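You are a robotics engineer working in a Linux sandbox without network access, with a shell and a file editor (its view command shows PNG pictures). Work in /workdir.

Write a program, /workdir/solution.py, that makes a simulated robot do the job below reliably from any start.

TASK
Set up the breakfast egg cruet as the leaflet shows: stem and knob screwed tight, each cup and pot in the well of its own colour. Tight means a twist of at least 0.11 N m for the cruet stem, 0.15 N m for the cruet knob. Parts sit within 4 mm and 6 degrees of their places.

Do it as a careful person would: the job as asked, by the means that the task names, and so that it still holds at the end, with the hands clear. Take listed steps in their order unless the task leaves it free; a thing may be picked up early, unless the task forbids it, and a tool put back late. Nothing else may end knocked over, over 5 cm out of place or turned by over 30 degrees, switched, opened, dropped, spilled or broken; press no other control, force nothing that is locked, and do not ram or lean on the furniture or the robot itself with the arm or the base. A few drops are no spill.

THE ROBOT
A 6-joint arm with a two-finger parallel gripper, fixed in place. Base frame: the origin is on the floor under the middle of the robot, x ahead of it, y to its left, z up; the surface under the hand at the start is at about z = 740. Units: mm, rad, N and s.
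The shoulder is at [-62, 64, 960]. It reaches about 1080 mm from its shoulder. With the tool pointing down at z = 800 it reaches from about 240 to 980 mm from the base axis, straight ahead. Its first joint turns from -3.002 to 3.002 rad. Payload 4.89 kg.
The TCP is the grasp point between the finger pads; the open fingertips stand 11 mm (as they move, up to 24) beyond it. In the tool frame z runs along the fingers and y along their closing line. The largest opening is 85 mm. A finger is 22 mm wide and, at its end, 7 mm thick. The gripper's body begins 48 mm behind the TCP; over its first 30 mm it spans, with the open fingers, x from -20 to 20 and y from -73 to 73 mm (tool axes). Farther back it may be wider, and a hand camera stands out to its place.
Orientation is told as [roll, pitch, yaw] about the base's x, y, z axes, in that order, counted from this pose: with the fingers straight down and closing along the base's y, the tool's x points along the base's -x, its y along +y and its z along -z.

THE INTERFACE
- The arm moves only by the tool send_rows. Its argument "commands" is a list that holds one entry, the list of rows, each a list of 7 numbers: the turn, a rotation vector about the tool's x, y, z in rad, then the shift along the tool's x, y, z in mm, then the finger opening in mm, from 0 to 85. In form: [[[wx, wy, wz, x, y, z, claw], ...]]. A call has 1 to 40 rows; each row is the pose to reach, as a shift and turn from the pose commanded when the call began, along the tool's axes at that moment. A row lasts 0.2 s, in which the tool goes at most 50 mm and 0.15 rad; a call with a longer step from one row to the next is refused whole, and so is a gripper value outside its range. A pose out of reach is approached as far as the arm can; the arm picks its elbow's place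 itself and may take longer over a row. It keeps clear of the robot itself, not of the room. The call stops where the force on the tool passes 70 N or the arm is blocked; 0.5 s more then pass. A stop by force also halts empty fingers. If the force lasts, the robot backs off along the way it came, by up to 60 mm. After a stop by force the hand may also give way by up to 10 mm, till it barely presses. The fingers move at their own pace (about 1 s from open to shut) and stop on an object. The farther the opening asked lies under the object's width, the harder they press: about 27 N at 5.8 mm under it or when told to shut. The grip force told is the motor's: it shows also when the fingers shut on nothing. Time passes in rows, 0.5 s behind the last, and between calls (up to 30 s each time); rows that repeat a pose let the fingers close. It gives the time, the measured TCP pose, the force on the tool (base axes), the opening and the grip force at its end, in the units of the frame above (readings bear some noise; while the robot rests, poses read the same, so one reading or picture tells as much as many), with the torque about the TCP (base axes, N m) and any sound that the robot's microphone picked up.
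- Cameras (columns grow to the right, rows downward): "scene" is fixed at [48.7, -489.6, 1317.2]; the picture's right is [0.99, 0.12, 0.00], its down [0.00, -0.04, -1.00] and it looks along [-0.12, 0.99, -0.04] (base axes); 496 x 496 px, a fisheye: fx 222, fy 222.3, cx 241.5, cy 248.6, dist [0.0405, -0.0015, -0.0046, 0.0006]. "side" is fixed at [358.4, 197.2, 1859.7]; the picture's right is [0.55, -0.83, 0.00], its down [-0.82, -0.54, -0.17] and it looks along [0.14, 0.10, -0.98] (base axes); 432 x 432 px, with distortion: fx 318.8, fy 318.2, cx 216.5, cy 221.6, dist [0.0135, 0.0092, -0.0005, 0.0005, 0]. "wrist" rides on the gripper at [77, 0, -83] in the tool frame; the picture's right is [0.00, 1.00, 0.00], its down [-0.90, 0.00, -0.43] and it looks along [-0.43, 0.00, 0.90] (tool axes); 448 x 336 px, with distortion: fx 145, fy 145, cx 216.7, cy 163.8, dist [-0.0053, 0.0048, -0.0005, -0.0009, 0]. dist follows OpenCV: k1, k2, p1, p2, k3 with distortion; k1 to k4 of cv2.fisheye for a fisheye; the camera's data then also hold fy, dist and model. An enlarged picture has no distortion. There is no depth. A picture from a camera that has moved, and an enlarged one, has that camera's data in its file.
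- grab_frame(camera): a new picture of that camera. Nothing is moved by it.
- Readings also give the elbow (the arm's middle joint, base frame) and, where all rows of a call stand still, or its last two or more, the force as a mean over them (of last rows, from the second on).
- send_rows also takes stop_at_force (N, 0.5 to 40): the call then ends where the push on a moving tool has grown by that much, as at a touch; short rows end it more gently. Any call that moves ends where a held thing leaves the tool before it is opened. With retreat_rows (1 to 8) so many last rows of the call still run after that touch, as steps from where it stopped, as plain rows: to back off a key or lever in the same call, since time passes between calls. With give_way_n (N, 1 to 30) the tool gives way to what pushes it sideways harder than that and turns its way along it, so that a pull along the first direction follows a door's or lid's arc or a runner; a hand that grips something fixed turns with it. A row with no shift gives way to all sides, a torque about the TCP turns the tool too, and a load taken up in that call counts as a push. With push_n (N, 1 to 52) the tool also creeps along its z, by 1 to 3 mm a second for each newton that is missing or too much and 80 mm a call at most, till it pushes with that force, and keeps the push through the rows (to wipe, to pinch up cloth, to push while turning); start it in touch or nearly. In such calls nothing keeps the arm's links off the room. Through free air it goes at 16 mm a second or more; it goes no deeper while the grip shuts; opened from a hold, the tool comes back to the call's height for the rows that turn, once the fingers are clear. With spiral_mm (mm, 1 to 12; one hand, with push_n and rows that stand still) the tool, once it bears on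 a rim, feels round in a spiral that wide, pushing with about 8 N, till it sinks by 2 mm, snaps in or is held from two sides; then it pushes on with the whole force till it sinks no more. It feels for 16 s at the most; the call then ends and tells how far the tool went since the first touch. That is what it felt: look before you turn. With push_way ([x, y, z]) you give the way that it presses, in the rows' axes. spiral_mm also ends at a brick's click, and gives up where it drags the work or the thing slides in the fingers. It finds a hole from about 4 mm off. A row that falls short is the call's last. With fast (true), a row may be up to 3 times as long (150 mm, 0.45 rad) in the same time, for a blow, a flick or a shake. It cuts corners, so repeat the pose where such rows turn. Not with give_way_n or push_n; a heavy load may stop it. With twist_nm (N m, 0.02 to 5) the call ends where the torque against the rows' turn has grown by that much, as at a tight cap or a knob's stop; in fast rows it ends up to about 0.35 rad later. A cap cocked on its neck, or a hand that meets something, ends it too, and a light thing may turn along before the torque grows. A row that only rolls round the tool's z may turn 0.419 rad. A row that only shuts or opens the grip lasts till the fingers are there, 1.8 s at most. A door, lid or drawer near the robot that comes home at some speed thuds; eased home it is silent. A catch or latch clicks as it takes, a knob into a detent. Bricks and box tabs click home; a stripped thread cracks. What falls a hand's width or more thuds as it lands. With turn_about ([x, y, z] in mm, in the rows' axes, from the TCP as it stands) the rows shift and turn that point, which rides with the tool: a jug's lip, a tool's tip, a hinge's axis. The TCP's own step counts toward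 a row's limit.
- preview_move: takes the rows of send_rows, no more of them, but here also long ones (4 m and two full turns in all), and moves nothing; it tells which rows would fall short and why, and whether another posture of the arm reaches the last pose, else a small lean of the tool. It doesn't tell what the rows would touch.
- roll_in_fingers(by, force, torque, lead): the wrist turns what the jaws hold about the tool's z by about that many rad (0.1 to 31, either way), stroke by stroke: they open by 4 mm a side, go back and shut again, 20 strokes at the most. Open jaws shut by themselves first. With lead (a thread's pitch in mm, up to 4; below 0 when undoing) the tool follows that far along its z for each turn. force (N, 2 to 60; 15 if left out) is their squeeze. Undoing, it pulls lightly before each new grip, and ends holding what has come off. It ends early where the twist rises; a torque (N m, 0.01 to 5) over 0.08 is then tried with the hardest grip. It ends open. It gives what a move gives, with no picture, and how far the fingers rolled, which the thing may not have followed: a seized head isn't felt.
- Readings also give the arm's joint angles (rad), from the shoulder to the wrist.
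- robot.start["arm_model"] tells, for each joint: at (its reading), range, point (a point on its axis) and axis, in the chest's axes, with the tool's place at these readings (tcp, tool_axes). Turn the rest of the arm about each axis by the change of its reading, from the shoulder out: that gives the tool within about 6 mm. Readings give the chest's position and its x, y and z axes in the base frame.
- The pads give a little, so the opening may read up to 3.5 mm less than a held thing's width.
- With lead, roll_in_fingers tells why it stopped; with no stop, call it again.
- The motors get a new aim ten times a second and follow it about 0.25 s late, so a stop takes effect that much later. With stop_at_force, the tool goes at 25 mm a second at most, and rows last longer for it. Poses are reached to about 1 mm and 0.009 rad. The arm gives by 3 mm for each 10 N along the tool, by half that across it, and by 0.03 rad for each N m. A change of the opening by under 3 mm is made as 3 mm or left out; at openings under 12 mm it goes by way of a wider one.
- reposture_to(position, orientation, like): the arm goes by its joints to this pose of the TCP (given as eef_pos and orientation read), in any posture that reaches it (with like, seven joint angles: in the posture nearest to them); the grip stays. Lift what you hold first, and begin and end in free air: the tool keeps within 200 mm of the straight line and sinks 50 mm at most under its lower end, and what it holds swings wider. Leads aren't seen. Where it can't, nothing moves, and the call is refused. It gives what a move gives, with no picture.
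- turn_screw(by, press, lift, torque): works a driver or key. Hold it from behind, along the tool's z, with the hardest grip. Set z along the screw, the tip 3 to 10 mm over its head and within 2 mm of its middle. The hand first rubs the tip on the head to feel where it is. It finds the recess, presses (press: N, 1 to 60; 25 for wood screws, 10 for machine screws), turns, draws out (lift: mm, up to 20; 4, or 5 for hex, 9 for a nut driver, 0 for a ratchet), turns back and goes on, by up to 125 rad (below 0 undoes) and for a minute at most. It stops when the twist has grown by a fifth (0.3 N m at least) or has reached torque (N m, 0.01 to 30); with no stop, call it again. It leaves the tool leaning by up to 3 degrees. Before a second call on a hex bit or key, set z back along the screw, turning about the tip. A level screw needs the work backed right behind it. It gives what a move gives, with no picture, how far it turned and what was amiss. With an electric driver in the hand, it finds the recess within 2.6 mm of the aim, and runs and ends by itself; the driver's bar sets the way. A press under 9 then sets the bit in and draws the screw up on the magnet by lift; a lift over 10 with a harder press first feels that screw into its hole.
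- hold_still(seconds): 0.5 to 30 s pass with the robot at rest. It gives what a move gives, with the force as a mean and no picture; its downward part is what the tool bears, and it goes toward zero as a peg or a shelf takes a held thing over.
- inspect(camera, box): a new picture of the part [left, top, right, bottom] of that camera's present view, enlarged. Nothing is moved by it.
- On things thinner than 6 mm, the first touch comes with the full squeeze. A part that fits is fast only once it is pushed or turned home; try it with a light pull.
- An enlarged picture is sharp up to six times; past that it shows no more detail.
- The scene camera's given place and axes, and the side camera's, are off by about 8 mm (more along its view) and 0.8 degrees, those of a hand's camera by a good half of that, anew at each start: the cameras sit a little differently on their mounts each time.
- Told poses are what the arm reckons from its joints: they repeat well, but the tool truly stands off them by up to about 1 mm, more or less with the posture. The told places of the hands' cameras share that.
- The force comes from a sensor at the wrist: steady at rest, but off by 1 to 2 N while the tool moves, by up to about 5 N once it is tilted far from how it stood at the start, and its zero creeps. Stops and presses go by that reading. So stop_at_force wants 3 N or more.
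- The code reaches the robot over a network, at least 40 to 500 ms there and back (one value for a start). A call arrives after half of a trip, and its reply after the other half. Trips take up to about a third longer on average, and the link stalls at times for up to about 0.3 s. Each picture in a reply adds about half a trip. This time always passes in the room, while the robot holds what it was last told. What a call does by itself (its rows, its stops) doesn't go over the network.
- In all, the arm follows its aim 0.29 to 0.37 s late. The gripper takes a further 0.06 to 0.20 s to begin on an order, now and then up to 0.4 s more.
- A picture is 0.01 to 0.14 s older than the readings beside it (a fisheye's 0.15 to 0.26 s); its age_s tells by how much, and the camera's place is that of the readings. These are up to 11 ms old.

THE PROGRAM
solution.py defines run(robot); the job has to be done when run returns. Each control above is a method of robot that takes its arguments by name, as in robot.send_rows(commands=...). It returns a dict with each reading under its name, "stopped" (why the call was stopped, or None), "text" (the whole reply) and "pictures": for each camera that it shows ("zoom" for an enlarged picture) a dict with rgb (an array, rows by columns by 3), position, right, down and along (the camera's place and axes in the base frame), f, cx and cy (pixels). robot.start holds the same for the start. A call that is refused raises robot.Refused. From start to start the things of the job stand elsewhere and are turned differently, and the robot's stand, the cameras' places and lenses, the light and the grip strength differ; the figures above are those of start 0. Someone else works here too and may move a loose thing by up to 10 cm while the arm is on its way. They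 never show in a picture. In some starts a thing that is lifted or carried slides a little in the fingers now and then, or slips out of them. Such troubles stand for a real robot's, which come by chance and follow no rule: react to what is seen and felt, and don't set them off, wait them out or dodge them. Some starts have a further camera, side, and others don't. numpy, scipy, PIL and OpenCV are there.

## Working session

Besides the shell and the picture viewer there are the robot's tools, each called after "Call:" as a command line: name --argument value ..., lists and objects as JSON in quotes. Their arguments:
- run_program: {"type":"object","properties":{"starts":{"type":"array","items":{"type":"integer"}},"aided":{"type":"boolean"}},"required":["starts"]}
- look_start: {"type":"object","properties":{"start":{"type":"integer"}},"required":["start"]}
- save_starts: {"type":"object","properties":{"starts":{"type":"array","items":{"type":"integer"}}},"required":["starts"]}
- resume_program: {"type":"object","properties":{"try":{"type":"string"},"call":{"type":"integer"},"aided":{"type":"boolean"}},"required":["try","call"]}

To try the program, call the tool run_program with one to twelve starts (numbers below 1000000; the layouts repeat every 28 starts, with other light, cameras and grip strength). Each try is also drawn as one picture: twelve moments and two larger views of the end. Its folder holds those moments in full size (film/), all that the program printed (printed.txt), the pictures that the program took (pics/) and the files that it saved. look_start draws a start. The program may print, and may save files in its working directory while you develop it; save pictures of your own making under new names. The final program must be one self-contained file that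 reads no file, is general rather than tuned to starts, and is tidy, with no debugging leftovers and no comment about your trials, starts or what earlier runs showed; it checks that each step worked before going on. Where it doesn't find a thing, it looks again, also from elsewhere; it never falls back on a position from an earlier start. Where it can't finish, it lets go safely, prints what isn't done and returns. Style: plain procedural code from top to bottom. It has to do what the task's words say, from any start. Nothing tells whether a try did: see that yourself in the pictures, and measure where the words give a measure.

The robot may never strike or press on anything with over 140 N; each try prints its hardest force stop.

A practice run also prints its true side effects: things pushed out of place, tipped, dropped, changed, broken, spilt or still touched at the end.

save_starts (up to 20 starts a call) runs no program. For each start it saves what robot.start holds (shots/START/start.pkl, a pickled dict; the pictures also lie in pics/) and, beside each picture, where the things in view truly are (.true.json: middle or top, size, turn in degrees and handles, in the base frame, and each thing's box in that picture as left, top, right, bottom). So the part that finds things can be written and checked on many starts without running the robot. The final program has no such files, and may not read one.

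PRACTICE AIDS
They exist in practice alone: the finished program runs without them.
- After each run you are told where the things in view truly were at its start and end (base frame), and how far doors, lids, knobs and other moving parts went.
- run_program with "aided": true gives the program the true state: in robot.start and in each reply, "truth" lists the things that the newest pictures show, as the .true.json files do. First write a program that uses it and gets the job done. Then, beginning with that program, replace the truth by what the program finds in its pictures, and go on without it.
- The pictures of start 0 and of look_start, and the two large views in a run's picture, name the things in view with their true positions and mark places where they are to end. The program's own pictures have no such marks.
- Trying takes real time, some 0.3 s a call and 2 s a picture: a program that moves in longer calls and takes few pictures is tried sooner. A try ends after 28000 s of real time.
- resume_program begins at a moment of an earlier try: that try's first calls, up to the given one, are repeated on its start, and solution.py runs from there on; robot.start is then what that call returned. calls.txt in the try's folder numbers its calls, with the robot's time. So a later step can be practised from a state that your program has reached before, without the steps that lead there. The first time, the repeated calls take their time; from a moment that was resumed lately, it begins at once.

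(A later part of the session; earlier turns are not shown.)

```bash
cd /workdir; cat src/a_head.py; cat src/c_arm.py
```

```text
"""Sets up the egg cruet in the leaflet's order: stem, spoon ring, knob, cups, pots, eggs, spoons.

All seeing is done with the hand camera, which is first calibrated on the base's painted wells.
Things are found by fitting their outlines to the edges in pictures. Units: mm, rad, N.
"""
from collections import namedtuple
from functools import lru_cache
from itertools import permutations, product

import cv2
import numpy as np
from scipy.optimize import least_squares
from scipy.spatial.transform import Rotation

TABLE = 740.0
UP = np.array([0.0, 0.0, 1.0])
LEVEL = np.eye(3)
SHOULDER = np.array([60.0, 0.0, 960.0])

# Sizes of the cruet. A profile lists (radius, height) from a part's foot to its top.
DECK = 18.0
WELL_FLOOR = 10.0
CUP_WELLS = [(58, -50), (58, 50), (-58, 50), (-58, -50)]
POT_WELLS = [(-116, 0), (116, 0)]
RING_HOLES = [(34, 0), (0, 34), (-34, 0), (0, -34)]
RACK_HOLES = [(-81, 0), (-27, 0), (27, 0), (81, 0)]
PROFILES = {
    "stem": [(0, 0), (14, 0), (14, 4.5), (8, 13.5), (6.8, 60), (11, 64), (11, 90), (3, 90), (3, 119.5), (0, 119.5)],
    "ring": [(0, 0), (43, 0), (43, 7.5), (12, 7.5), (12, 19.5), (0, 19.5)],
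    "knob": [(0, 0), (9.2, 0), (8, 8), (13, 12), (13, 24), (12, 26), (6, 30), (0, 30)],
    "cup": [(0, 0), (17, 0), (17, 8), (11, 14), (11, 16), (19, 23), (23.5, 30), (25, 36), (25, 46), (0, 46)],
    "pot": [(0, 0), (16, 0), (16, 53.6), (9, 60), (0, 60)],
    "egg": [(0, 0), (7, 0), (13, 4), (18, 10), (20.7, 17), (21.5, 24), (20.5, 32), (17.5, 41), (13, 49),
            (7, 54), (0, 55.5)],
    "spoon": [(0, 0), (3.5, 0), (3.5, 70), (6.5, 70), (6.5, 80.5), (3, 86), (0, 86)],
}
# Where a part shows its own colour: between two heights, at a share of its radius.
SKINS = {"stem": (10, 85, 0.5), "ring": (6, 7, 0.8), "knob": (14, 26, 0.7), "cup": (36, 45, 0.5),
         "pot": (5, 30, 0.9), "egg": (18, 42, 0.7), "spoon": (5, 65, 0.5)}
# The tilt (rad) of a part that has fallen over; the ring can only lean on something.
FALLEN = {"stem": 1.6, "ring": 0.37, "knob": 1.57, "cup": 1.31, "pot": 1.57, "egg": 1.68, "spoon": 1.52}
# A colour is (brightness against the picture, red against green, blue against green); see colour_at.
COLOURS = {"red": (-0.35, 0.76, -0.16), "yellow": (-0.2, 0.13, -0.85), "green": (-0.3, -0.45, -0.46),
           "blue": (-0.27, -0.53, 0.42), "white": (0.08, 0.01, -0.04), "black": (-0.42, -0.12, 0.1),
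           "steel": (-0.1, 0.0, 0.0), "wood": (-0.15, 0.33, -0.51), "shell": (0.05, 0.24, -0.32),
           "ivory": (0.18, 0.06, -0.11)}
# The parts in the leaflet's order.
PARTS = [("stem", "steel"), ("ring", "wood"), ("knob", "white"), ("cup", "red"), ("cup", "yellow"), ("cup", "green"),
         ("cup", "blue"), ("pot", "white"), ("pot", "black")] + [("egg", "shell")] * 4 + [("spoon", "ivory")] * 4
# A grip holds a part at a height over its foot, where it has a width, with the closing line so many degrees off square.
# The first grip of a kind is the usual one, and a fallen spoon is taken by its handle. The others are makeshifts.
Grip = namedtuple("Grip", "height width skew", defaults=[0])
BOWL, HANDLE = Grip(99, 5), Grip(52, 7)
GRIPS = {
    "stem": [Grip(69, 22), Grip(40, 15), Grip(105, 6)],
    "ring": [Grip(15, 24)],
    "knob": [Grip(13, 26), Grip(15, 30, 90)],
    "cup": [Grip(31, 50), Grip(23, 55, 90)],
    "pot": [Grip(33, 32), Grip(12, 32), Grip(48, 32), Grip(30, 60, 90)],
    "egg": [Grip(20, 42), Grip(26, 46, 30), Grip(26, 46, -30), Grip(27, 52, 60), Grip(27, 52, -60), Grip(28, 55, 90)],
    "spoon": [BOWL, HANDLE, Grip(34, 7), Grip(10, 7), Grip(100, 22)],
}
# An egg must not get the full grip: the fingers are sent only this far under its width.
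EGG_SQUEEZE = 5.0
# Heights over a part's final place: where it enters its seat, and where it is let go or screwing begins.
# A spoon slides the last bit by itself, since the knob leaves the fingers no room to open farther down.
SEATS = {"stem": (12, 4), "ring": (30, 0), "knob": (10, 6.6), "cup": (8, 0), "pot": (8, 0), "egg": (12, 4),
         "spoon": (70, 8)}
# A carried part stops this far over where it enters its seat, since it may have slid down in the fingers.
HOVER = 30
# A part counts as seen in its seat when this share of its outline lies on edges, and as upright within this tilt.
CLEARLY = {"stem": 0.38, "ring": 0.4, "knob": 0.42, "cup": 0.42, "pot": 0.45, "egg": 0.6, "spoon": 0.33}
UPRIGHT = 0.095
# The least score at which a lost part counts as found.
FOUND = 0.48
# A part that the hand holds with more lean than this (rad) is first stood down and taken afresh.
MOST_LEAN = {"stem": 0.03, "knob": 0.03, "ring": 0.6}
# The threaded parts, the push that starts them, and the twist (N m) that they get: well over what the task asks for.
THREADED = ("stem", "knob")
PUSH = 5.0
TWIST = 0.26
BASE_WEIGHT = 7.0
# The hand's leans and yaws that are tried; the easy lean is possible either way, even close over the table.
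# A part that is not round fits its seat at every so many of these yaws.
LEANS = np.radians(sorted(range(-52, 53, 4), key=abs))
EASY_LEAN = 0.6
YAWS = 48
YAW_STEPS = {"ring": YAWS // 4, "spoon": YAWS}
# Furniture as blocks: (middle along its x, half length, half width, margin, height). A wall stands behind the leaflet.
BLOCKS = {
    "base": [(0, 99, 39, 46, DECK), (0, 0, 0, 3, 30)],
    "tray": [(0, 54, 54, 16, 18)],
    "rack": [(0, 105, 16, 0, 84), (-103, 2, 30, 0, 84), (103, 2, 30, 0, 84), (0, 105, 30, 0, 6)],
    "leaflet": [(95 + 9.1 * k, 95 - 9.1 * k, 212, 0, 33 * (k + 1)) for k in range(8)] + [(290, 100, 2000, 0, 2000)],
}
# The attempts that a part is given, and the time (s) after which the robot gives up.
TRIES = 16
PATIENCE = 3400


class Record:
    """A bag of named values."""

    def __init__(self, **values):
        vars(self).update(values)


class Stuck(Exception):
    """A step that could not be done."""


# ---------------------------------------------------------------- the arm's shape and reach
# A pose is (x, y, z, yaw, lean): the closing line stays level, the fingers lean towards heading(yaw).
# The yaw is not wrapped, so that it tells how far the wrist is wound.

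def tool_axes(poses):
    ahead, sin, cos = heading(poses[..., 3]), np.sin(poses[..., 4:]), np.cos(poses[..., 4:])
    return np.stack([-cos * ahead - sin * UP, np.cross(UP, ahead), sin * ahead - cos * UP], -1)


def shifted(poses, shift):
    return np.concatenate([poses[..., :3] + shift, poses[..., 3:]], -1)


def backed(poses, distance):
    """The poses drawn back, halfway between upward and along the fingers."""
    return shifted(poses, distance * unit(UP - tool_axes(poses)[..., 2]))


def fingertip(gap):
    """How far the fingertips stand beyond the TCP."""
    return np.interp(gap, [0, 32, 43, 50, 65, 85], [24.5, 23.8, 22.7, 21.5, 18, 11])


def posture(poses):
    """Whether the arm can take the poses, how far its wrist is wound, and points along its links."""
    axes = tool_axes(poses)
    hand = poses[..., :3] - 242 * axes[..., 2]
    swing = bearing(hand - SHOULDER) - np.arcsin(np.minimum(1, 134 / span(hand, SHOULDER)))
    left = heading(swing + np.pi / 2)
    link = unit(np.cross(axes[..., 2], left))
    wrist = hand - 100 * link - 127 * left
    ahead, above = ((wrist - SHOULDER) * heading(swing)).sum(-1), wrist[..., 2] - SHOULDER[2]
    stretch = np.hypot(ahead, above)
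    nod = np.arctan2(ahead, above) - np.arccos(np.clip((425 ** 2 + stretch ** 2 - 392 ** 2) / (850 * stretch), -1, 1))
    elbow = SHOULDER + 425 * (np.sin(nod)[..., None] * heading(swing) + np.cos(nod)[..., None] * UP) + 7 * left
    rough = swing - poses[..., 3]
    wound = rough + wrap(np.arctan2((link * axes[..., 1]).sum(-1), -(link * axes[..., 0]).sum(-1)) - rough)
    possible = (stretch > 220) & (stretch < 806) & (np.abs(wound) < 3.0)
    possible &= (nod > 0.18 * np.abs(swing) - 0.34) & (span(poses[..., :3], SHOULDER) > 290)
    links = [hand, hand - 100 * link, wrist, 0.75 * wrist + 0.25 * elbow, (wrist + elbow) / 2]
    return Record(possible=possible, wound=wound, links=np.stack(links, -2))


def within_reach(pose, inward=0.0):
    """The nearest possible pose on the line to the shoulder, after a step inward."""
    steps = np.array(sorted(np.arange(-400, 301, 10), key=abs))[:, None] - inward
    poses = shifted(np.tile(pose, (len(steps), 1)), steps * heading(bearing(pose[:3] - SHOULDER)))
    return poses[posture(poses).possible.argmax()]


def hand_balls(gap):
    """The gripper as balls (x, y, z, radius) in the tool's frame."""
    tip, half = fingertip(gap), gap / 2
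    balls = [(0, 0, -78, 31), (0, 0, -110, 40), (0, 0, -150, 40), (0, 0, -195, 40), (-36, 0, -90, 25),
             (84, 0, -96, 22), (55, 0, -110, 12)]
    for x, y in product((-1, 1), (-1, 1)):
        balls += [(7 * x, y * (half + 3.75), tip - depth, 4.5) for depth in (4.5, 13, 23, 34)]
        balls += [(0, y * (half + 8), tip - 22 + 10 * x, 7.5), (9 * x, y * (half + 10), tip - 46, 11),
                  (9 * x, y * (half + 22), tip - 46, 11), (9 * x, y * (half / 2 + 40), tip - 68, 11),
                  (9 * x, y * 58, tip - 90, 12)]
    return np.array(balls, float)


def blocks_of(thing):
    """Upright blocks that hold the thing: (x, y, yaw, half length, half width, margin, top)."""
    if thing.kind in PROFILES:
        lying = np.hypot(*thing.axes[:2, 2])
        corners = PROFILES[thing.kind][1:-1] + [(11, 116)] * (thing.kind == "spoon")
        corners = [(r, h) for k, (r, h) in enumerate(corners) if lying > 0.2 or all(r > above for above, _ in corners[k + 1:])]
        return [(*on(thing, 0, 0, h)[:2], 0, 0, 0, r, on(thing, 0, 0, h)[2] + r * lying) for r, h in corners]
    return [(*on(thing, x, 0, 0)[:2], bearing(thing.axes[:, 0]), *size, thing.place[2] + top)
            for x, *size, top in BLOCKS[thing.kind]]


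def distance_beside(points, x, y, yaw, length, width, margin):
    local = np.abs((points[..., :2] - [x, y]) @ np.array([[np.cos(yaw), -np.sin(yaw)], [np.sin(yaw), np.cos(yaw)]]))
    return np.hypot(np.maximum(local[..., 0] - length, 0), np.maximum(local[..., 1] - width, 0)) - margin


def room_at(places, things):
    """For each place: its level distance from the nearest of the things."""
    return np.min([distance_beside(places, *block) for thing in things for *block, _ in blocks_of(thing)], axis=0)


def clearance(job, poses, gap, spare=(), loaded=False, under=False):
    """For each pose: the least distance of arm, hand and load from the table and all things but the spared.

    The room under the ring counts as free only where that is asked for.
    """
    balls = hand_balls(gap)
    if loaded and job.held:
        rims = job.hold.place + rims_of(job.held.kind) @ job.hold.axes.T
        balls = np.vstack([balls, np.c_[rims, np.zeros(len(rims))]])
    centres = poses[:, None, :3] + balls[:, :3] @ tool_axes(poses).transpose(0, 2, 1)
    centres = np.concatenate([centres, posture(poses).links], 1)
    radii = np.r_[balls[:, 3], 55, 55, 55, 45, 45]
    room = centres[..., 2] - TABLE
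    for thing in others(job, job.held, *spare):
        for *block, top in blocks_of(thing):
            beside, over = distance_beside(centres, *block), centres[..., 2] - top
            if under and thing.kind == "ring":
                over = np.maximum(over, thing.place[2] - centres[..., 2])
            room = np.minimum(room, np.where((beside > 0) & (over > 0), np.hypot(beside, over), np.maximum(beside, over)))
    return (room - radii).min(1)


# ---------------------------------------------------------------- moving

def read(job, reply):
    """Takes over a reply's readings; a held part goes with the hand."""
    job.axes = Rotation.from_euler("xyz", reply["orientation"]).as_matrix() @ np.diag([-1.0, 1.0, -1.0])
    rough = reply["joint angles"][0] - reply["joint angles"][-1]
    yaw = rough + wrap(bearing(job.axes[:, 1]) - np.pi / 2 - rough)
    job.pose = np.r_[reply["eef_pos"], yaw, np.arctan2(job.axes[:, 2] @ heading(yaw), -job.axes[2, 2])]
    job.gap, job.stopped, job.time = reply["finger_gap"], reply["stopped"], reply["time_s"]
    # Rows count from the commanded pose, the aim. The arm follows that in coarse steps, so small misses correct it slowly.
    shift, twist = job.pose[:3] - job.aim.place, Rotation.from_matrix(job.axes @ job.aim.axes.T).as_rotvec()
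    share = 1.0 if np.linalg.norm(shift) > 1.3 or np.linalg.norm(twist) > 0.012 else 0.08
    job.aim = thing_at("aim", job.aim.place + share * shift, turn(share * twist) @ job.aim.axes)
    if job.held:
        job.held.place, job.held.axes = job.pose[:3] + job.axes @ job.hold.place, job.axes @ job.hold.axes


def check_grip(job):
    """Raises Stuck where the held part has left the fingers, or has slid till they hold it by a narrow end."""
    part = job.held
    if job.stopped and "force" not in job.stopped:
        set_opening(job, job.opening)
    if job.gap < job.opening + 1.0:
        note("LOST", title(part), job.gap, job.pose)
        job.held, part.lost, part.astray = None, True, True
        raise Stuck("it slipped out of the fingers")
    if job.gap < 0.8 * part.grip.width - 2.8 and not job.hold.loose:
        job.hold.loose, job.hold.place = True, job.hold.place - 30 * UP @ job.axes
        raise Stuck("it slid in the fingers")


def follow(job, poses, **options):
    """Sends the hand along the poses with the present opening; False where a call was stopped."""
    for first in range(0, len(poses), 20):
        batch = np.asarray(poses[first:first + 20])
        shifts = batch[:, :3] - job.aim.place
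        rows = np.c_[Rotation.from_matrix(job.aim.axes.T @ tool_axes(batch)).as_rotvec(), shifts @ job.aim.axes,
                     np.full(len(batch), job.opening)]
        reply = job.robot.send_rows(commands=[rows.tolist()], **options)
        short = unit(shifts[-1]) @ (batch[-1, :3] - reply["eef_pos"]) if reply["stopped"] else 0.0
        job.aim = thing_at("aim", batch[-1, :3] - short * unit(shifts[-1]), tool_axes(batch[-1]))
        read(job, reply)
        if job.held:
            check_grip(job)
        if reply["stopped"] or np.linalg.norm(job.pose[:3] - batch[-1, :3]) > 15:
            return False
    return True


def line(start, end, step=35.0, swing=False):
    """Poses after the start up to the end: straight, or swinging round the shoulder."""
    def polar(pose):
        return np.r_[span(pose[:3], SHOULDER), bearing(pose[:3] - SHOULDER), pose[2:]]

    count = max(1.15 * np.linalg.norm(end[:3] - start[:3]) / step, 290 * np.linalg.norm(end[3:] - start[3:]) / step)
    shares = np.linspace(0, 1, int(count) + 2)[1:, None]
    if not swing:
        return start + shares * (end - start)
    path = polar(start) + shares * (polar(end) - polar(start))
    return np.c_[(SHOULDER + path[:, :1] * heading(path[:, 1]))[:, :2], path[:, 2:]]


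def settle(job, goal):
    """Takes out what is left between the hand and a pose close by."""
    for _ in range(2):
        if np.abs((goal - job.pose) * [1, 1, 1, 110, 110]).max() > 0.65:
            follow(job, [*line(job.pose, goal), goal])


def raised(pose, height):
    """The pose taken straight up towards the height, as far as the arm can."""
    poses = shifted(np.tile(pose, (15, 1)), np.linspace(0, height - pose[2], 15)[:, None] * UP)
    return poses[np.r_[posture(poses[1:]).possible, False].argmin()]


def low_route(job, goal):
    """A path that carries the held part no higher than the things on its way need, or None."""
    path = np.vstack([job.pose, line(job.pose, goal, 22.0, swing=True)])
    heights = TABLE + 60 + 15 * np.arange(22)
    ladder = shifted(path[:, None].repeat(len(heights), 1), (heights - path[:, 2:3])[..., None] * UP).reshape(-1, 5)
    lowest = ladder[:, 2] + (tool_axes(ladder) @ job.hold.place)[:, 2]
    clear = posture(ladder).possible & (clearance(job, ladder, job.opening, loaded=True) > HOVER + 3) & (lowest > TABLE + 62)
    clear = clear.reshape(len(path), -1)
    needed, rows = heights[clear.argmax(1)], np.arange(len(path))
    needed[[0, -1]] = np.maximum(needed[[0, -1]], [job.pose[2], goal[2]])
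    path[:, 2] = (needed - 18 * np.abs(rows[:, None] - rows)).max(1)
    if clear.any(1).all() and posture(path).possible.all():
        return [*line(job.pose, path[0], 25.0), *path[1:], *line(path[-1], goal, 25.0), goal]
    return None


def route(job, goal):
    """A clear path to the goal: straight if it is near, else up, over and down."""
    ways = [[job.pose, goal]] * bool(np.abs((goal - job.pose) * [1, 1, 0.2, 100, 100]).max() < 30)
    if job.held and not ways and not any(part.lost for part in job.parts) and (path := low_route(job, goal)):
        return path
    tightest = clearance(job, np.array([job.pose, goal]), job.opening, loaded=True).min()
    lowest = TABLE + 85 + (job.pose[2] - job.held.place[2] if job.held else 25)
    for rise, inward in product((0, 30, 60, 100, 150, 220), (0, 70, 160)):
        height = max(job.pose[2], goal[2], lowest) + rise
        up, down = [[raised(p, height), within_reach(np.r_[p[:2], height, p[3:]], inward)] for p in (job.pose, goal)]
        ways.append([job.pose, *up, *down[::-1], goal])
    best, wanted = (-np.inf, None), HOVER + 5 if job.held else 18
    for way in ways:
        legs = [(a, b, k == 2) for k, (a, b) in enumerate(zip(way, way[1:])) if k == len(way) - 2 or np.abs(b - a).max() > 1e-3]
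        paths = [line(a, b, 12.0, swing) for a, b, swing in legs]
        rooms = np.array([clearance(job, path, job.opening, loaded=True).min() for path in paths])
        slack = (rooms - [wanted if swing else min(18, tightest - 1) for _, _, swing in legs]).min()
        possible = all(posture(path).possible.all() for path, (_, _, swing) in zip(paths, legs) if swing)
        if possible and slack > best[0] and rooms.min() > min(4, tightest - 2):
            best = slack, legs
        if best[0] >= 0:
            break
    if best[1] is None:
        raise Stuck("there is no clear way for the arm")
    return [pose for a, b, swing in best[1] for pose in (*line(a, b, swing=swing), b)] + [goal]


def travel(job, goal):
    """Goes through free air to the goal."""
    for _ in range(4):
        follow(job, route(job, goal))
        if "force" in str(job.stopped):
            follow(job, line(job.pose, raised(job.pose, job.pose[2] + 50)))
            raise Stuck("the hand met something on its way")
        if np.abs((goal - job.pose) * [1, 1, 1, 200, 200]).max() < 8:
            return
    raise Stuck("the arm does not get where it should")


def feel(job, goal, step, force=4.0):
    """Creeps straight to the goal; True where it touches something on the way."""
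    return not follow(job, line(job.pose, goal, step), stop_at_force=force)


def set_opening(job, opening):
    job.opening = float(opening)
    read(job, job.robot.send_rows(commands=[[[0.0] * 6 + [job.opening]] * 2]))


# ---------------------------------------------------------------- taking pictures

def lens_of(job, picture):
    """The hand camera of an unenlarged picture, in the tool's frame."""
    view = make_view(job, picture)
    return mount(Record(told_eye=(view.eye - job.pose[:3]) @ job.axes, told_axes=job.axes.T @ view.axes, f=view.f,
                        centre=view.centre), job.correction)


def blank(view, points):
    cv2.fillConvexPoly(view.free, cv2.convexHull(np.clip(project(view, points), -2e4, 2e4).astype(np.int32)), 0)


def make_view(job, picture):
    """A hand camera picture with its camera, and a mask of what the gripper leaves free."""
    left, _, right = np.linalg.svd(np.column_stack([picture["right"], picture["down"], picture["along"]]))
    view = Record(rgb=picture["rgb"], f=float(picture["f"]), centre=np.array([picture["cx"], picture["cy"]], float),
                  told_eye=np.array(picture["position"], float), told_axes=left @ right)
    mount(view, job.correction)
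    view.free = np.zeros(view.rgb.shape[:2], np.uint8)
    view.free[3:-3, 3:-3] = 255
    half, tip = job.gap / 2, fingertip(job.gap)
    blocks = [product((-38, 38), (-45, 45), (-47, -70))]
    for side in (-1, 1):
        blocks.append(product((-12, 12), (side * half, side * (half + 15)), (tip + 1, tip - 40)))
        blocks.append(product((-20, 20), (side * half, side * (half + 50)), (tip - 36, -70)))
    for corners in blocks:
        blank(view, job.pose[:3] + np.array(list(corners), float) @ job.axes.T)
    return view


def look(job, box=(0, 0, 448, 336)):
    return make_view(job, job.robot.inspect(camera="wrist", box=[int(n) for n in box])["pictures"]["zoom"])


def close_up(job, points, margin):
    """An enlarged picture of the points and a margin (mm) round them."""
    view = Record(eye=job.pose[:3] + job.axes @ job.lens.eye, axes=job.axes @ job.lens.axes, f=job.lens.f, centre=job.lens.centre)
    uv = np.clip(project(view, (np.array(points)[:, None] + margin * np.vstack([LEVEL, -LEVEL])).reshape(-1, 3)), 0, [448, 336])
    half = np.array([4, 3]) * np.clip((np.ptp(uv, axis=0) / [8, 6]).max(), 9.5, 56)
    centre = np.clip((uv.min(0) + uv.max(0)) / 2, half, [448, 336] - half)
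    return look(job, np.r_[centre - half, centre + half])
```

```bash
cd /workdir; sed -n 1,400p src/e_task.py
```

```text
# ---------------------------------------------------------------- where parts belong
# A berth names a kind of part, the thing that it rests on (support), its place on that (seat), its tilt there,
# and the two heights of SEATS. Each part carries its own final berth.

def assign_seats(job):
    stem, ring = job.parts[:2]
    cups = [part for part in job.parts if part.kind == "cup"]
    for part in job.parts:
        (part.entry, part.rest), part.tilt = SEATS[part.kind], 0.0
        if part.kind == "stem":
            part.support, part.seat = job.base, (0, 0, DECK)
        elif part.kind == "ring":
            part.support, part.seat = stem, (0, 0, 90)
        elif part.kind == "knob":
            part.support, part.seat = ring, (0, 0, 20)
        elif part.kind in ("cup", "pot"):
            part.support, part.seat = job.base, (*job.wells[part.colour], WELL_FLOOR)
        elif part.kind == "egg":
            part.support, part.seat = cups.pop(), (0, 0, 26.5)
        else:
            part.support, part.seat = ring, None


def assign_holes(job):
    """Shares out the ring's holes so that the hand can bring each spoon to its own."""
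    spoons, seats = job.parts[-4:], [(*hole, -62) for hole in RING_HOLES]
    merit = np.zeros((4, 4))
    for (i, spoon), (k, seat) in product(enumerate(spoons), enumerate(seats)):
        spoon.seat = seat
        merit[i, k] = max(-99, choose_grip(job, spoon)[1].max())
    for spoon, k in zip(spoons, max(permutations(range(4)), key=lambda order: merit[range(4), order].sum())):
        spoon.seat = seats[k]


def site_of(job, berth):
    """A part as it stands in the berth: square with the base, a spoon with its hollow side outward."""
    place, axes = on(berth.support, *berth.seat), job.base.axes
    if berth.kind == "spoon":
        quarters = np.round(bearing((place - berth.support.place) @ axes) / (np.pi / 2))
        axes = turn((quarters + 1) * np.pi / 2 * UP) @ axes
    return thing_at(berth.kind, place, axes)


def empty_spot(job, part):
    """A new place on the table for a part, within easy reach and with much room round it."""
    hull = cv2.convexHull(job.footprints)
    places = table_places(job.base.place, 400, 15)
    places = places[[cv2.pointPolygonTest(hull, tuple(place[:2]), False) > 0 for place in places]]
    merit = np.minimum(room_at(places, others(job, part)), 120) - 0.02 * span(places, job.pose[:3])
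    merit -= 30 * (span(places, job.pose[:3]) < 70) + 0.5 * np.maximum(np.abs(span(places, SHOULDER) - 680) - 110, 0)
    return places[merit.argmax()]


def spare_berth(job):
    """Where the held part can wait: in its hole of the rack or on an empty spot, lying if the hand cannot right it."""
    part, lean = job.held, upright_lean(job)
    tilt = np.sign(lean) * max(FALLEN[part.kind], abs(lean) - EASY_LEAN) * (abs(lean) > LEANS.max() + 0.03)
    if part.kind == "spoon" and not tilt:
        return Record(kind="spoon", support=job.rack, seat=part.home, tilt=0.0, entry=70, rest=max(8, 90 - part.grip.height))
    spot = thing_at("table", empty_spot(job, part))
    return Record(kind=part.kind, support=spot, seat=(0, 0, foot_height(part.kind, tilt)), tilt=tilt, entry=8, rest=0)


def title(part):
    return f"{part.colour} {part.kind}" if part.kind in ("cup", "pot") else part.kind


# ---------------------------------------------------------------- planning grips

def round_yaws(site, first, step):
    """Yaws all round from the first, wound so that the wrist can take them at the site."""
    middle = bearing(site.place - SHOULDER) - np.arcsin(min(1.0, 134 / span(site.place, SHOULDER)))
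    return middle + wrap(first + np.arange(0, YAWS, step) * 2 * np.pi / YAWS - middle)


def grips_at(site, grip):
    """The poses, by lean and yaw, that hold a part at the site; for a tilted one the first yaw is that of its tilt."""
    yaw, lean = np.meshgrid(round_yaws(site, bearing(site.axes[:, 2 if tilt_of(site) > UPRIGHT else 1]), 1), LEANS)
    poses = np.dstack([np.zeros(yaw.shape + (3,)), yaw, lean])
    pad = np.dstack([np.clip(20 * lean, -7, 7) * site.axes[2, 2], 0 * lean, 0 * lean + fingertip(grip.width) - 5])
    return shifted(poses, on(site, 0, 0, grip.height) - (tool_axes(poses) @ pad[..., None])[..., 0])


def merits(job, poses, opening, spare, lift, under=False):
    """How good the poses are to come to and to rise from: mostly the room (mm) round the hand."""
    flat = poses.reshape(-1, 5)
    stops = [backed(flat, 75), backed(flat, 35), flat, shifted(flat, lift * UP)]
    possible = np.all([posture(stop).possible for stop in stops], axis=0)
    room = np.min([clearance(job, stop[possible], opening, spare, under=under and k > 0) for k, stop in enumerate(stops)], axis=0)
    merit = np.full(len(flat), -np.inf)
    merit[possible] = np.minimum(room, 9) + 5 * np.minimum(room - 2, 0)
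    merit -= np.maximum(7 * flat[:, 4], -12 * flat[:, 4]) + 0.2 * np.abs(posture(flat).wound)
    return merit.reshape(poses.shape[:-1])


def lift_of(part):
    """How far a part has to rise to be clear of what it stands on or in."""
    return part.entry + 15 if part.place[2] > TABLE + 6 else 25


def opening_for(part):
    """The opening to come over a part with; one that has gone astray is often close beside something."""
    return part.grip.width + (11.0 if part.astray else 18.0)


def is_makeshift(part):
    return part.grip not in (GRIPS[part.kind][0], HANDLE)


def rate_grips(job, part):
    """The poses to take the part in with its grip, and how good each is for taking it and for what is to follow."""
    width, grips = part.grip.width, grips_at(part, part.grip)
    rise = np.zeros(grips.shape[:2])
    if part.fallen or part.kind == "egg" or part.kind == "spoon" and part.stand is not job.rack:
        rise = np.clip(2.8 - clearance(job, grips.reshape(-1, 5), width, [part], under=True), 0, 8).reshape(rise.shape)
    grips = shifted(grips, rise[..., None] * UP)
    merit = merits(job, grips, opening_for(part), [part], lift_of(part), part.astray) - 0.5 * rise
    for failed in part.failed:
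        merit -= 5 * (np.abs(wrap(grips[..., 3] - failed[3], np.pi)) < 0.4) * (span(grips, failed) < 40)
    if part.fallen:
        tilt, ways = tilt_of(part), heading(np.arange(YAWS) * 2 * np.pi / YAWS - np.radians(part.grip.skew))
        righted = np.abs(wrap(LEANS[:, None] + np.arctan2(np.sin(tilt) * ways[:, 0], np.cos(tilt))))
        if not is_makeshift(part):  # Best is a grip from which it can be stood up, else one from which it can be laid down.
            merit += (18 * (righted <= LEANS.max()) + 12 * (righted < 1.95 + EASY_LEAN) + 12 * (1 - righted / np.pi)) * (merit > -15)
        merit[:, np.abs(np.sin(tilt) * ways[:, 1]) > 0.12] = -np.inf
        return grips.reshape(-1, 5), merit.ravel()
    if part.kind == "spoon":
        merit[:, np.arange(YAWS) % (YAWS // 2) != YAWS // 4] = -np.inf
        merit[LEANS < 0] -= 6
    merit[np.abs(LEANS) > MOST_LEAN.get(part.kind, 1)] -= 4
    if part.kind not in THREADED:
        step = YAW_STEPS.get(part.kind, 1)
        spare = [part] + [part.support] * (part.kind == "egg")
        later = merits(job, shifted(grips_at(site_of(job, part), part.grip), part.rest * UP), width + 10, spare, part.entry + HOVER)
        if part.kind == "spoon":  # It can also be hung back, turned, and taken afresh.
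            later = np.maximum(later, -18)
        merit += np.tile(later.reshape(len(LEANS), -1, step).max(1), YAWS // step)
    return grips.reshape(-1, 5), merit.ravel()


def choose_grip(job, part):
    """Gives the part the grip that suits how it lies; returns the poses for that and their merits."""
    options = []
    for grip in [grip for grip in GRIPS[part.kind] if grip is not BOWL] if part.fallen else GRIPS[part.kind][:1]:
        part.grip = grip
        options.append((grip, *rate_grips(job, part)))
    part.grip, poses, merit = max(options, key=lambda option: option[2].max())
    return poses, merit


def in_the_way(job, part):
    """The cup, pot or egg to set aside because it hems in a part that has gone astray, or None."""
    if not part.astray or part.stand or choose_grip(job, part)[1].max() > -12:
        return None
    spine = np.linspace(part.place, on(part, 0, 0, PROFILES[part.kind][-1][1]), 8)
    free = [other for other in others(job, part, *[other.stand for other in job.parts]) if other.kind in ("cup", "pot", "egg")]
    nearest = min(free, key=lambda other: room_at(spine, [other]).min(), default=None)
    return nearest if nearest and room_at(spine, [nearest]).min() < 55 else None


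def best_pose(job, poses, merit, stay):
    """The pose of most merit; once the hand is there, small gains are not worth a turn."""
    best = np.argmax(merit - stay * np.minimum(1.5, 20 * np.abs(poses[:, 3:] - job.pose[3:]).sum(1)))
    note("best", merit[best], poses[best])
    if merit[best] < -25:
        raise Stuck("the hand has no room there")
    return poses[best]


def upright_lean(job):
    """The hand's lean at which the held part stands upright."""
    return np.arctan2(-job.hold.axes[0, 2], -job.hold.axes[2, 2])


def carrying_poses(job, place, yaws, lean):
    """The poses, one for each yaw, that have the held part's foot at the place."""
    poses = np.c_[np.zeros((len(yaws), 3)), yaws, np.full(len(yaws), lean)]
    return shifted(poses, place - tool_axes(poses) @ job.hold.place)


def plan_seating(job, berth, stay):
    """The best pose that has the held part in the berth."""
    part, site, lean = job.held, site_of(job, berth), upright_lean(job) - berth.tilt
    if berth is part and part.kind in YAW_STEPS:
        twist = bearing(tool_axes(np.r_[0, 0, 0, 0, lean]) @ job.hold.axes[:, 0])
        yaws = round_yaws(site, bearing(site.axes[:, 0]) - twist, YAW_STEPS[part.kind])
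    else:
        yaws = round_yaws(site, job.pose[3], 1)
    poses = carrying_poses(job, site.place, yaws, lean)
    if berth.tilt:
        poses[:, :2] = site.place[:2]
    spare = [berth.support] * (part.kind == "egg")
    merit = merits(job, shifted(poses, berth.rest * UP), part.grip.width + 10, spare, berth.entry + HOVER)
    if berth is part and part.kind in THREADED:
        merit -= 2 * posture(poses).wound
    if berth.support is job.rack:
        merit += 5 * tool_axes(poses) @ job.hold.axes[:, 0] @ job.rack.axes[:, 0]
    if berth.tilt:  # A part is laid down so that the hand has room to right it, at this yaw or at the opposite one.
        same, opposite = [merits(job, shifted(poses * [0, 0, 0, 1, 0] + [0, 0, 0, 0, lean], site.place + 26 * UP), 60, [], 25)
                          for lean in np.sign(berth.tilt) * np.array([-0.8, 0.8])]
        merit += 0.5 * np.maximum(np.maximum(same, np.roll(opposite, YAWS // 2)), -30)
    return best_pose(job, poses, merit, stay)


# ---------------------------------------------------------------- looking closely

def portrait(job, part, margin):
    """An enlarged picture of a part."""
    radii, heights = np.array(PROFILES[part.kind]).T
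    return close_up(job, [part.place, on(part, 0, 0, 116 if part.kind == "spoon" else heights.max())], radii.max() + margin)


def stations(job, place, back, height):
    """Takes the hand to three sides of a place in turn: so far back from it, and at least so high."""
    for yaw in bearing(place - SHOULDER) + np.array([1.6, 0, -1.9]):
        poses = np.array([within_reach(np.r_[(place - back * heading(yaw))[:2], height + rise, yaw, 0], inward)
                          for rise, inward in ((0, 0), (30, 0), (60, 30), (110, 70), (200, 150))])
        travel(job, poses[np.minimum(clearance(job, poses, 40, loaded=True), 30).argmax()])
        if not job.held and job.opening < 85:
            set_opening(job, 85)
        yield


def fit_holes(job, view, ring, width):
    """The ring, turned by up to the width and shifted so that its four holes and its rim lie on the edges."""
    holes = search([view], "holes", ring.place[None], [ring.axes @ spin for spin in yaws(-width, width + 0.01, 0.02)], 1.5)
    return refine([view], holes, [1, 1, 0.3, 0, 0, 0.04], others(job, job.parts[1]), reach=2.0)


def confirm(job, part):
    """Looks at a part before it is taken and takes over its exact place; False if it is not there."""
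    if part.stand is job.rack:
        check_board(job, job.rack)
    if part.kind == "spoon" and not part.fallen:
        return True
    view = portrait(job, part, 14)
    found = search([view], part.kind, grid(part.place, 9, 1), [part.axes], 1.5)
    found = refine([view], found, [2, 2, 0.3, 0, 0, 0.03 * part.fallen], others(job, part))
    found.tint = colour_of([view], found)
    note("confirm", title(part), found, found.place - part.place, found.tint, view=view, thing=found)
    if found.score < 0.35:
        part.lost = True
        return False
    part.place, part.axes = found.place, fit_holes(job, view, found, 0.78).axes if part.kind == "ring" else found.axes
    if part.kind in ("cup", "pot") and not part.fallen and not part.done:
        rivals = [other for other in job.parts if other.kind == part.kind and not other.done and not other.fallen]
        owner = max(rivals, key=lambda other: likeness(found, other) + 0.01 * (other is part))
        part.place, part.lost, owner.place, owner.lost = owner.place, owner.lost, part.place, part.lost
    return not part.lost


def hand_frame(job):
    """The tool's axes as they would be without its lean."""
    return tool_axes(np.r_[0, 0, 0, job.pose[3], 0])


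def take_hold(job, part, seen):
    job.held, part.place, part.axes, part.stand = part, seen.place, seen.axes, None
    job.hold = Record(place=(seen.place - job.pose[:3]) @ job.axes, axes=job.axes.T @ seen.axes, loose=is_makeshift(part))


def check_hold(job):
    """Measures whether the held part has slid down between the pads, and how a spoon hangs."""
    part, frame = job.held, hand_frame(job)
    if part.grip is BOWL and job.pose[4] < -0.04:
        return  # The camera looks along the spoon, whose bowl then hides its handle.
    view = portrait(job, part, 16)
    spread = np.array([1, 1, 0, 0.015, 0.02, 0] if part.kind == "spoon" else [0, 0.3, 0, 0, 0, 0])
    fits = [refine([view], part, spread, frame=frame, reach=2.5)]
    for slide in range(0, 25, 3):
        lower_down = thing_at(part.kind, part.place - slide * UP, part.axes)
        fits.append(refine([view], lower_down, spread + [0, 0, 1.5, 0, 0, 0], frame=frame, reach=2.5))
        fits[-1].score -= 0.06 + 0.003 * slide
    found = max(fits, key=lambda fit: fit.score)
    if part.place[2] - found.place[2] < 2.0:
        found = fits[0]
    note("hold", title(part), job.gap, *[f"{f.score:.2f} {np.round((f.place - part.place) @ frame, 1)}" for f in (fits[0], max(fits[1:], key=lambda fit: fit.score))], "SLID" * (found is not fits[0]), view=view, thing=found)
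    take_hold(job, part, found)


def move_along(job, thing, seen):
    """Takes over a thing's newly seen place, for it and for all that stands on it."""
    spin = seen.axes @ thing.axes.T
    for part in job.parts:
        if part.stand is thing:
            move_along(job, part, thing_at(part.kind, seen.place + spin @ (part.place - thing.place), spin @ part.axes))
    thing.place, thing.axes = seen.place, seen.axes


def check_board(job, board):
    """Measures where the base or the rack is now, and searches for it if it has been moved."""
    view = look(job, (40, 0, 400, 270))
    found = refine([view], board, [1.5, 1.5, 0, 0, 0, 0.01], others(job))
    note("board", found, found.place - board.place, view=view, thing=found)
    if found.score < 0.45:
        views = [close_up(job, [board.place], 280) for _ in stations(job, board.place, -30, 1100)]
        yaw = bearing(board.axes[:, 0])
        found = find_board(views, board.kind, grid(board.place, 160, 8), yaws(yaw - 1.5, yaw + 1.5, 0.08), 3)
        note("board searched", found, found.place - board.place, view=views[1], thing=found)
        if found.score < 0.35:
            raise Stuck(f"the {board.kind} was not found")
    move_along(job, board, found)


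def check_berth(job, berth):
    """Measures where the thing that a berth lies on is now."""
    support = berth.support
    if support.kind == "table":
        return
    if support is job.rack or berth.kind not in ("egg", "spoon"):
        check_board(job, job.rack if support is job.rack else job.base)
        return
    view = portrait(job, support, 6)
    if support.kind == "ring":
        narrow, wide = [fit_holes(job, view, support, width) for width in (0.06, 0.78)]
        found = wide if wide.score > narrow.score + 0.1 else narrow
    else:
        found = refine([view], support, [1.5, 1.5, 0.2, 0, 0, 0], others(job, support))
    note("support", title(support), found, found.place - support.place, view=view, thing=found)
    if found.score < 0.25:
        raise Stuck(f"the {title(support)} is not where it was")
    move_along(job, support, found)


def in_seat(job, part, seen):
    site = site_of(job, part)
    square = part.kind != "spoon" or abs(bearing(seen.axes[:, 0] @ site.axes)) < 0.07
    return np.linalg.norm(middle_of(seen) - middle_of(site)) < 4.5 and tilt_of(seen) < UPRIGHT and square


def shows_seated(job, part, views):
    """Whether the views show the part in its seat; of a spoon only the head can be seen there."""
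    site = site_of(job, part)
    site.kind = "head" if part.kind == "spoon" else part.kind
    found = refine(views, site, [1.5, 1.5, 1.5, 0.03, 0.03, 0], others(job, part))
    note("seated" if len(views) == 1 else "reviewed", title(part), found, found.place - site.place, np.degrees(tilt_of(found)), view=views[-1], thing=found)
    found.kind = part.kind
    if part.kind == "ring" and not part.fixed:
        twists = [bearing(fit_holes(job, view, found, 0.78).axes[:, 0] @ site.axes) for view in views]
        note("ring twists", np.degrees(wrap(np.array(twists), np.pi / 2)))
        found.score *= np.median(np.abs(wrap(np.array(twists), np.pi / 2))) < 0.05
    return found.score > CLEARLY[part.kind] and in_seat(job, part, found)


def count_seated(job, part):
    site = site_of(job, part)
    part.place, part.axes, part.stand = site.place, site.axes, part.support
    part.done, part.lost, part.astray, part.fallen = True, False, False, False


def review(job):
    """Looks at the cruet from three sides; a loose part that no longer shows in its seat counts as lost."""
    views = {part: [] for part in job.parts if part.done or part.fixed}
    for _ in stations(job, job.base.place, 60, 1000):
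        check_board(job, job.base)
        for part in views:
            views[part].append(portrait(job, part, 12))
    for part in views:
        part.done = shows_seated(job, part, views[part])
    for part in views:
        part.lost = not part.done and not part.fixed
    job.handled = False


# ---------------------------------------------------------------- finding a lost part

def likely_poses(job, views, part, centre, radius, postures):
    """The likeliest poses of a part round a place. A posture is a tilt, with the heights of what it may rest on."""
    known, places, guesses = others(job, part), grid(centre, radius, min(4, radius / 6)), []
    rough, among = [halved(without(view, known)) for view in views], places[room_at(places, known) < 12]
    for tilt, heights in postures:
        guesses += guess_poses(rough, part.kind, np.vstack([places] + [among + height * UP for height in heights]), tilt)
    for guess in guesses:
        guess.tint = colour_of(views, guess)
    guesses.sort(key=lambda guess: -likeness(guess, part, 0.27) * is_possible(job, part, guess))
    site = site_of(job, part)
    seated = [thing_at(part.kind, site.place + rise * UP, site.axes) for rise in (0, 12) if span(site.place, centre) < radius]
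    return sorted((fit_freely(job, views, part, guess) for guess in distinct(guesses, 14) + seated), key=lambda found: -found.score)


def find_hanging(job, views, spoon, foot):
    """The spoon as it would hang in a hole, turned and rated by how its head shows."""
    head = search(views, "head", foot[None], yaws(0, 2 * np.pi, 0.13), 1.3, len(views))
    head = refine(views, head, [1.5, 1.5, 1, 0.02, 0.02, 0.1], others(job, spoon))
    note("hanging", head, view=views[1], thing=head)
    head.kind, head.score = "spoon", head.score + 0.15
    return head


def look_closely(job, part, spot, views):
    """The best pose of a lost part in close views of a spot: it may stand, lie, lean or hang in a hole."""
    postures = [(tilt, (10, 18, 27, 36, 46, 56, 84)) for tilt in (0, FALLEN[part.kind])]
    step = 0.14 if part.kind in ("spoon", "stem") else 0.28
    postures += [(tilt, (10, 18, 36)) for tilt in np.arange(step, 2.2 if step < 0.2 else np.pi, step)]
    found = likely_poses(job, views, part, spot, 60, postures)
    found += likely_poses(job, views, part, spot_of(found[0]), 10, postures)
    if part.kind == "spoon":
        feet = on(job.rack, *part.home), site_of(job, part).place
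```

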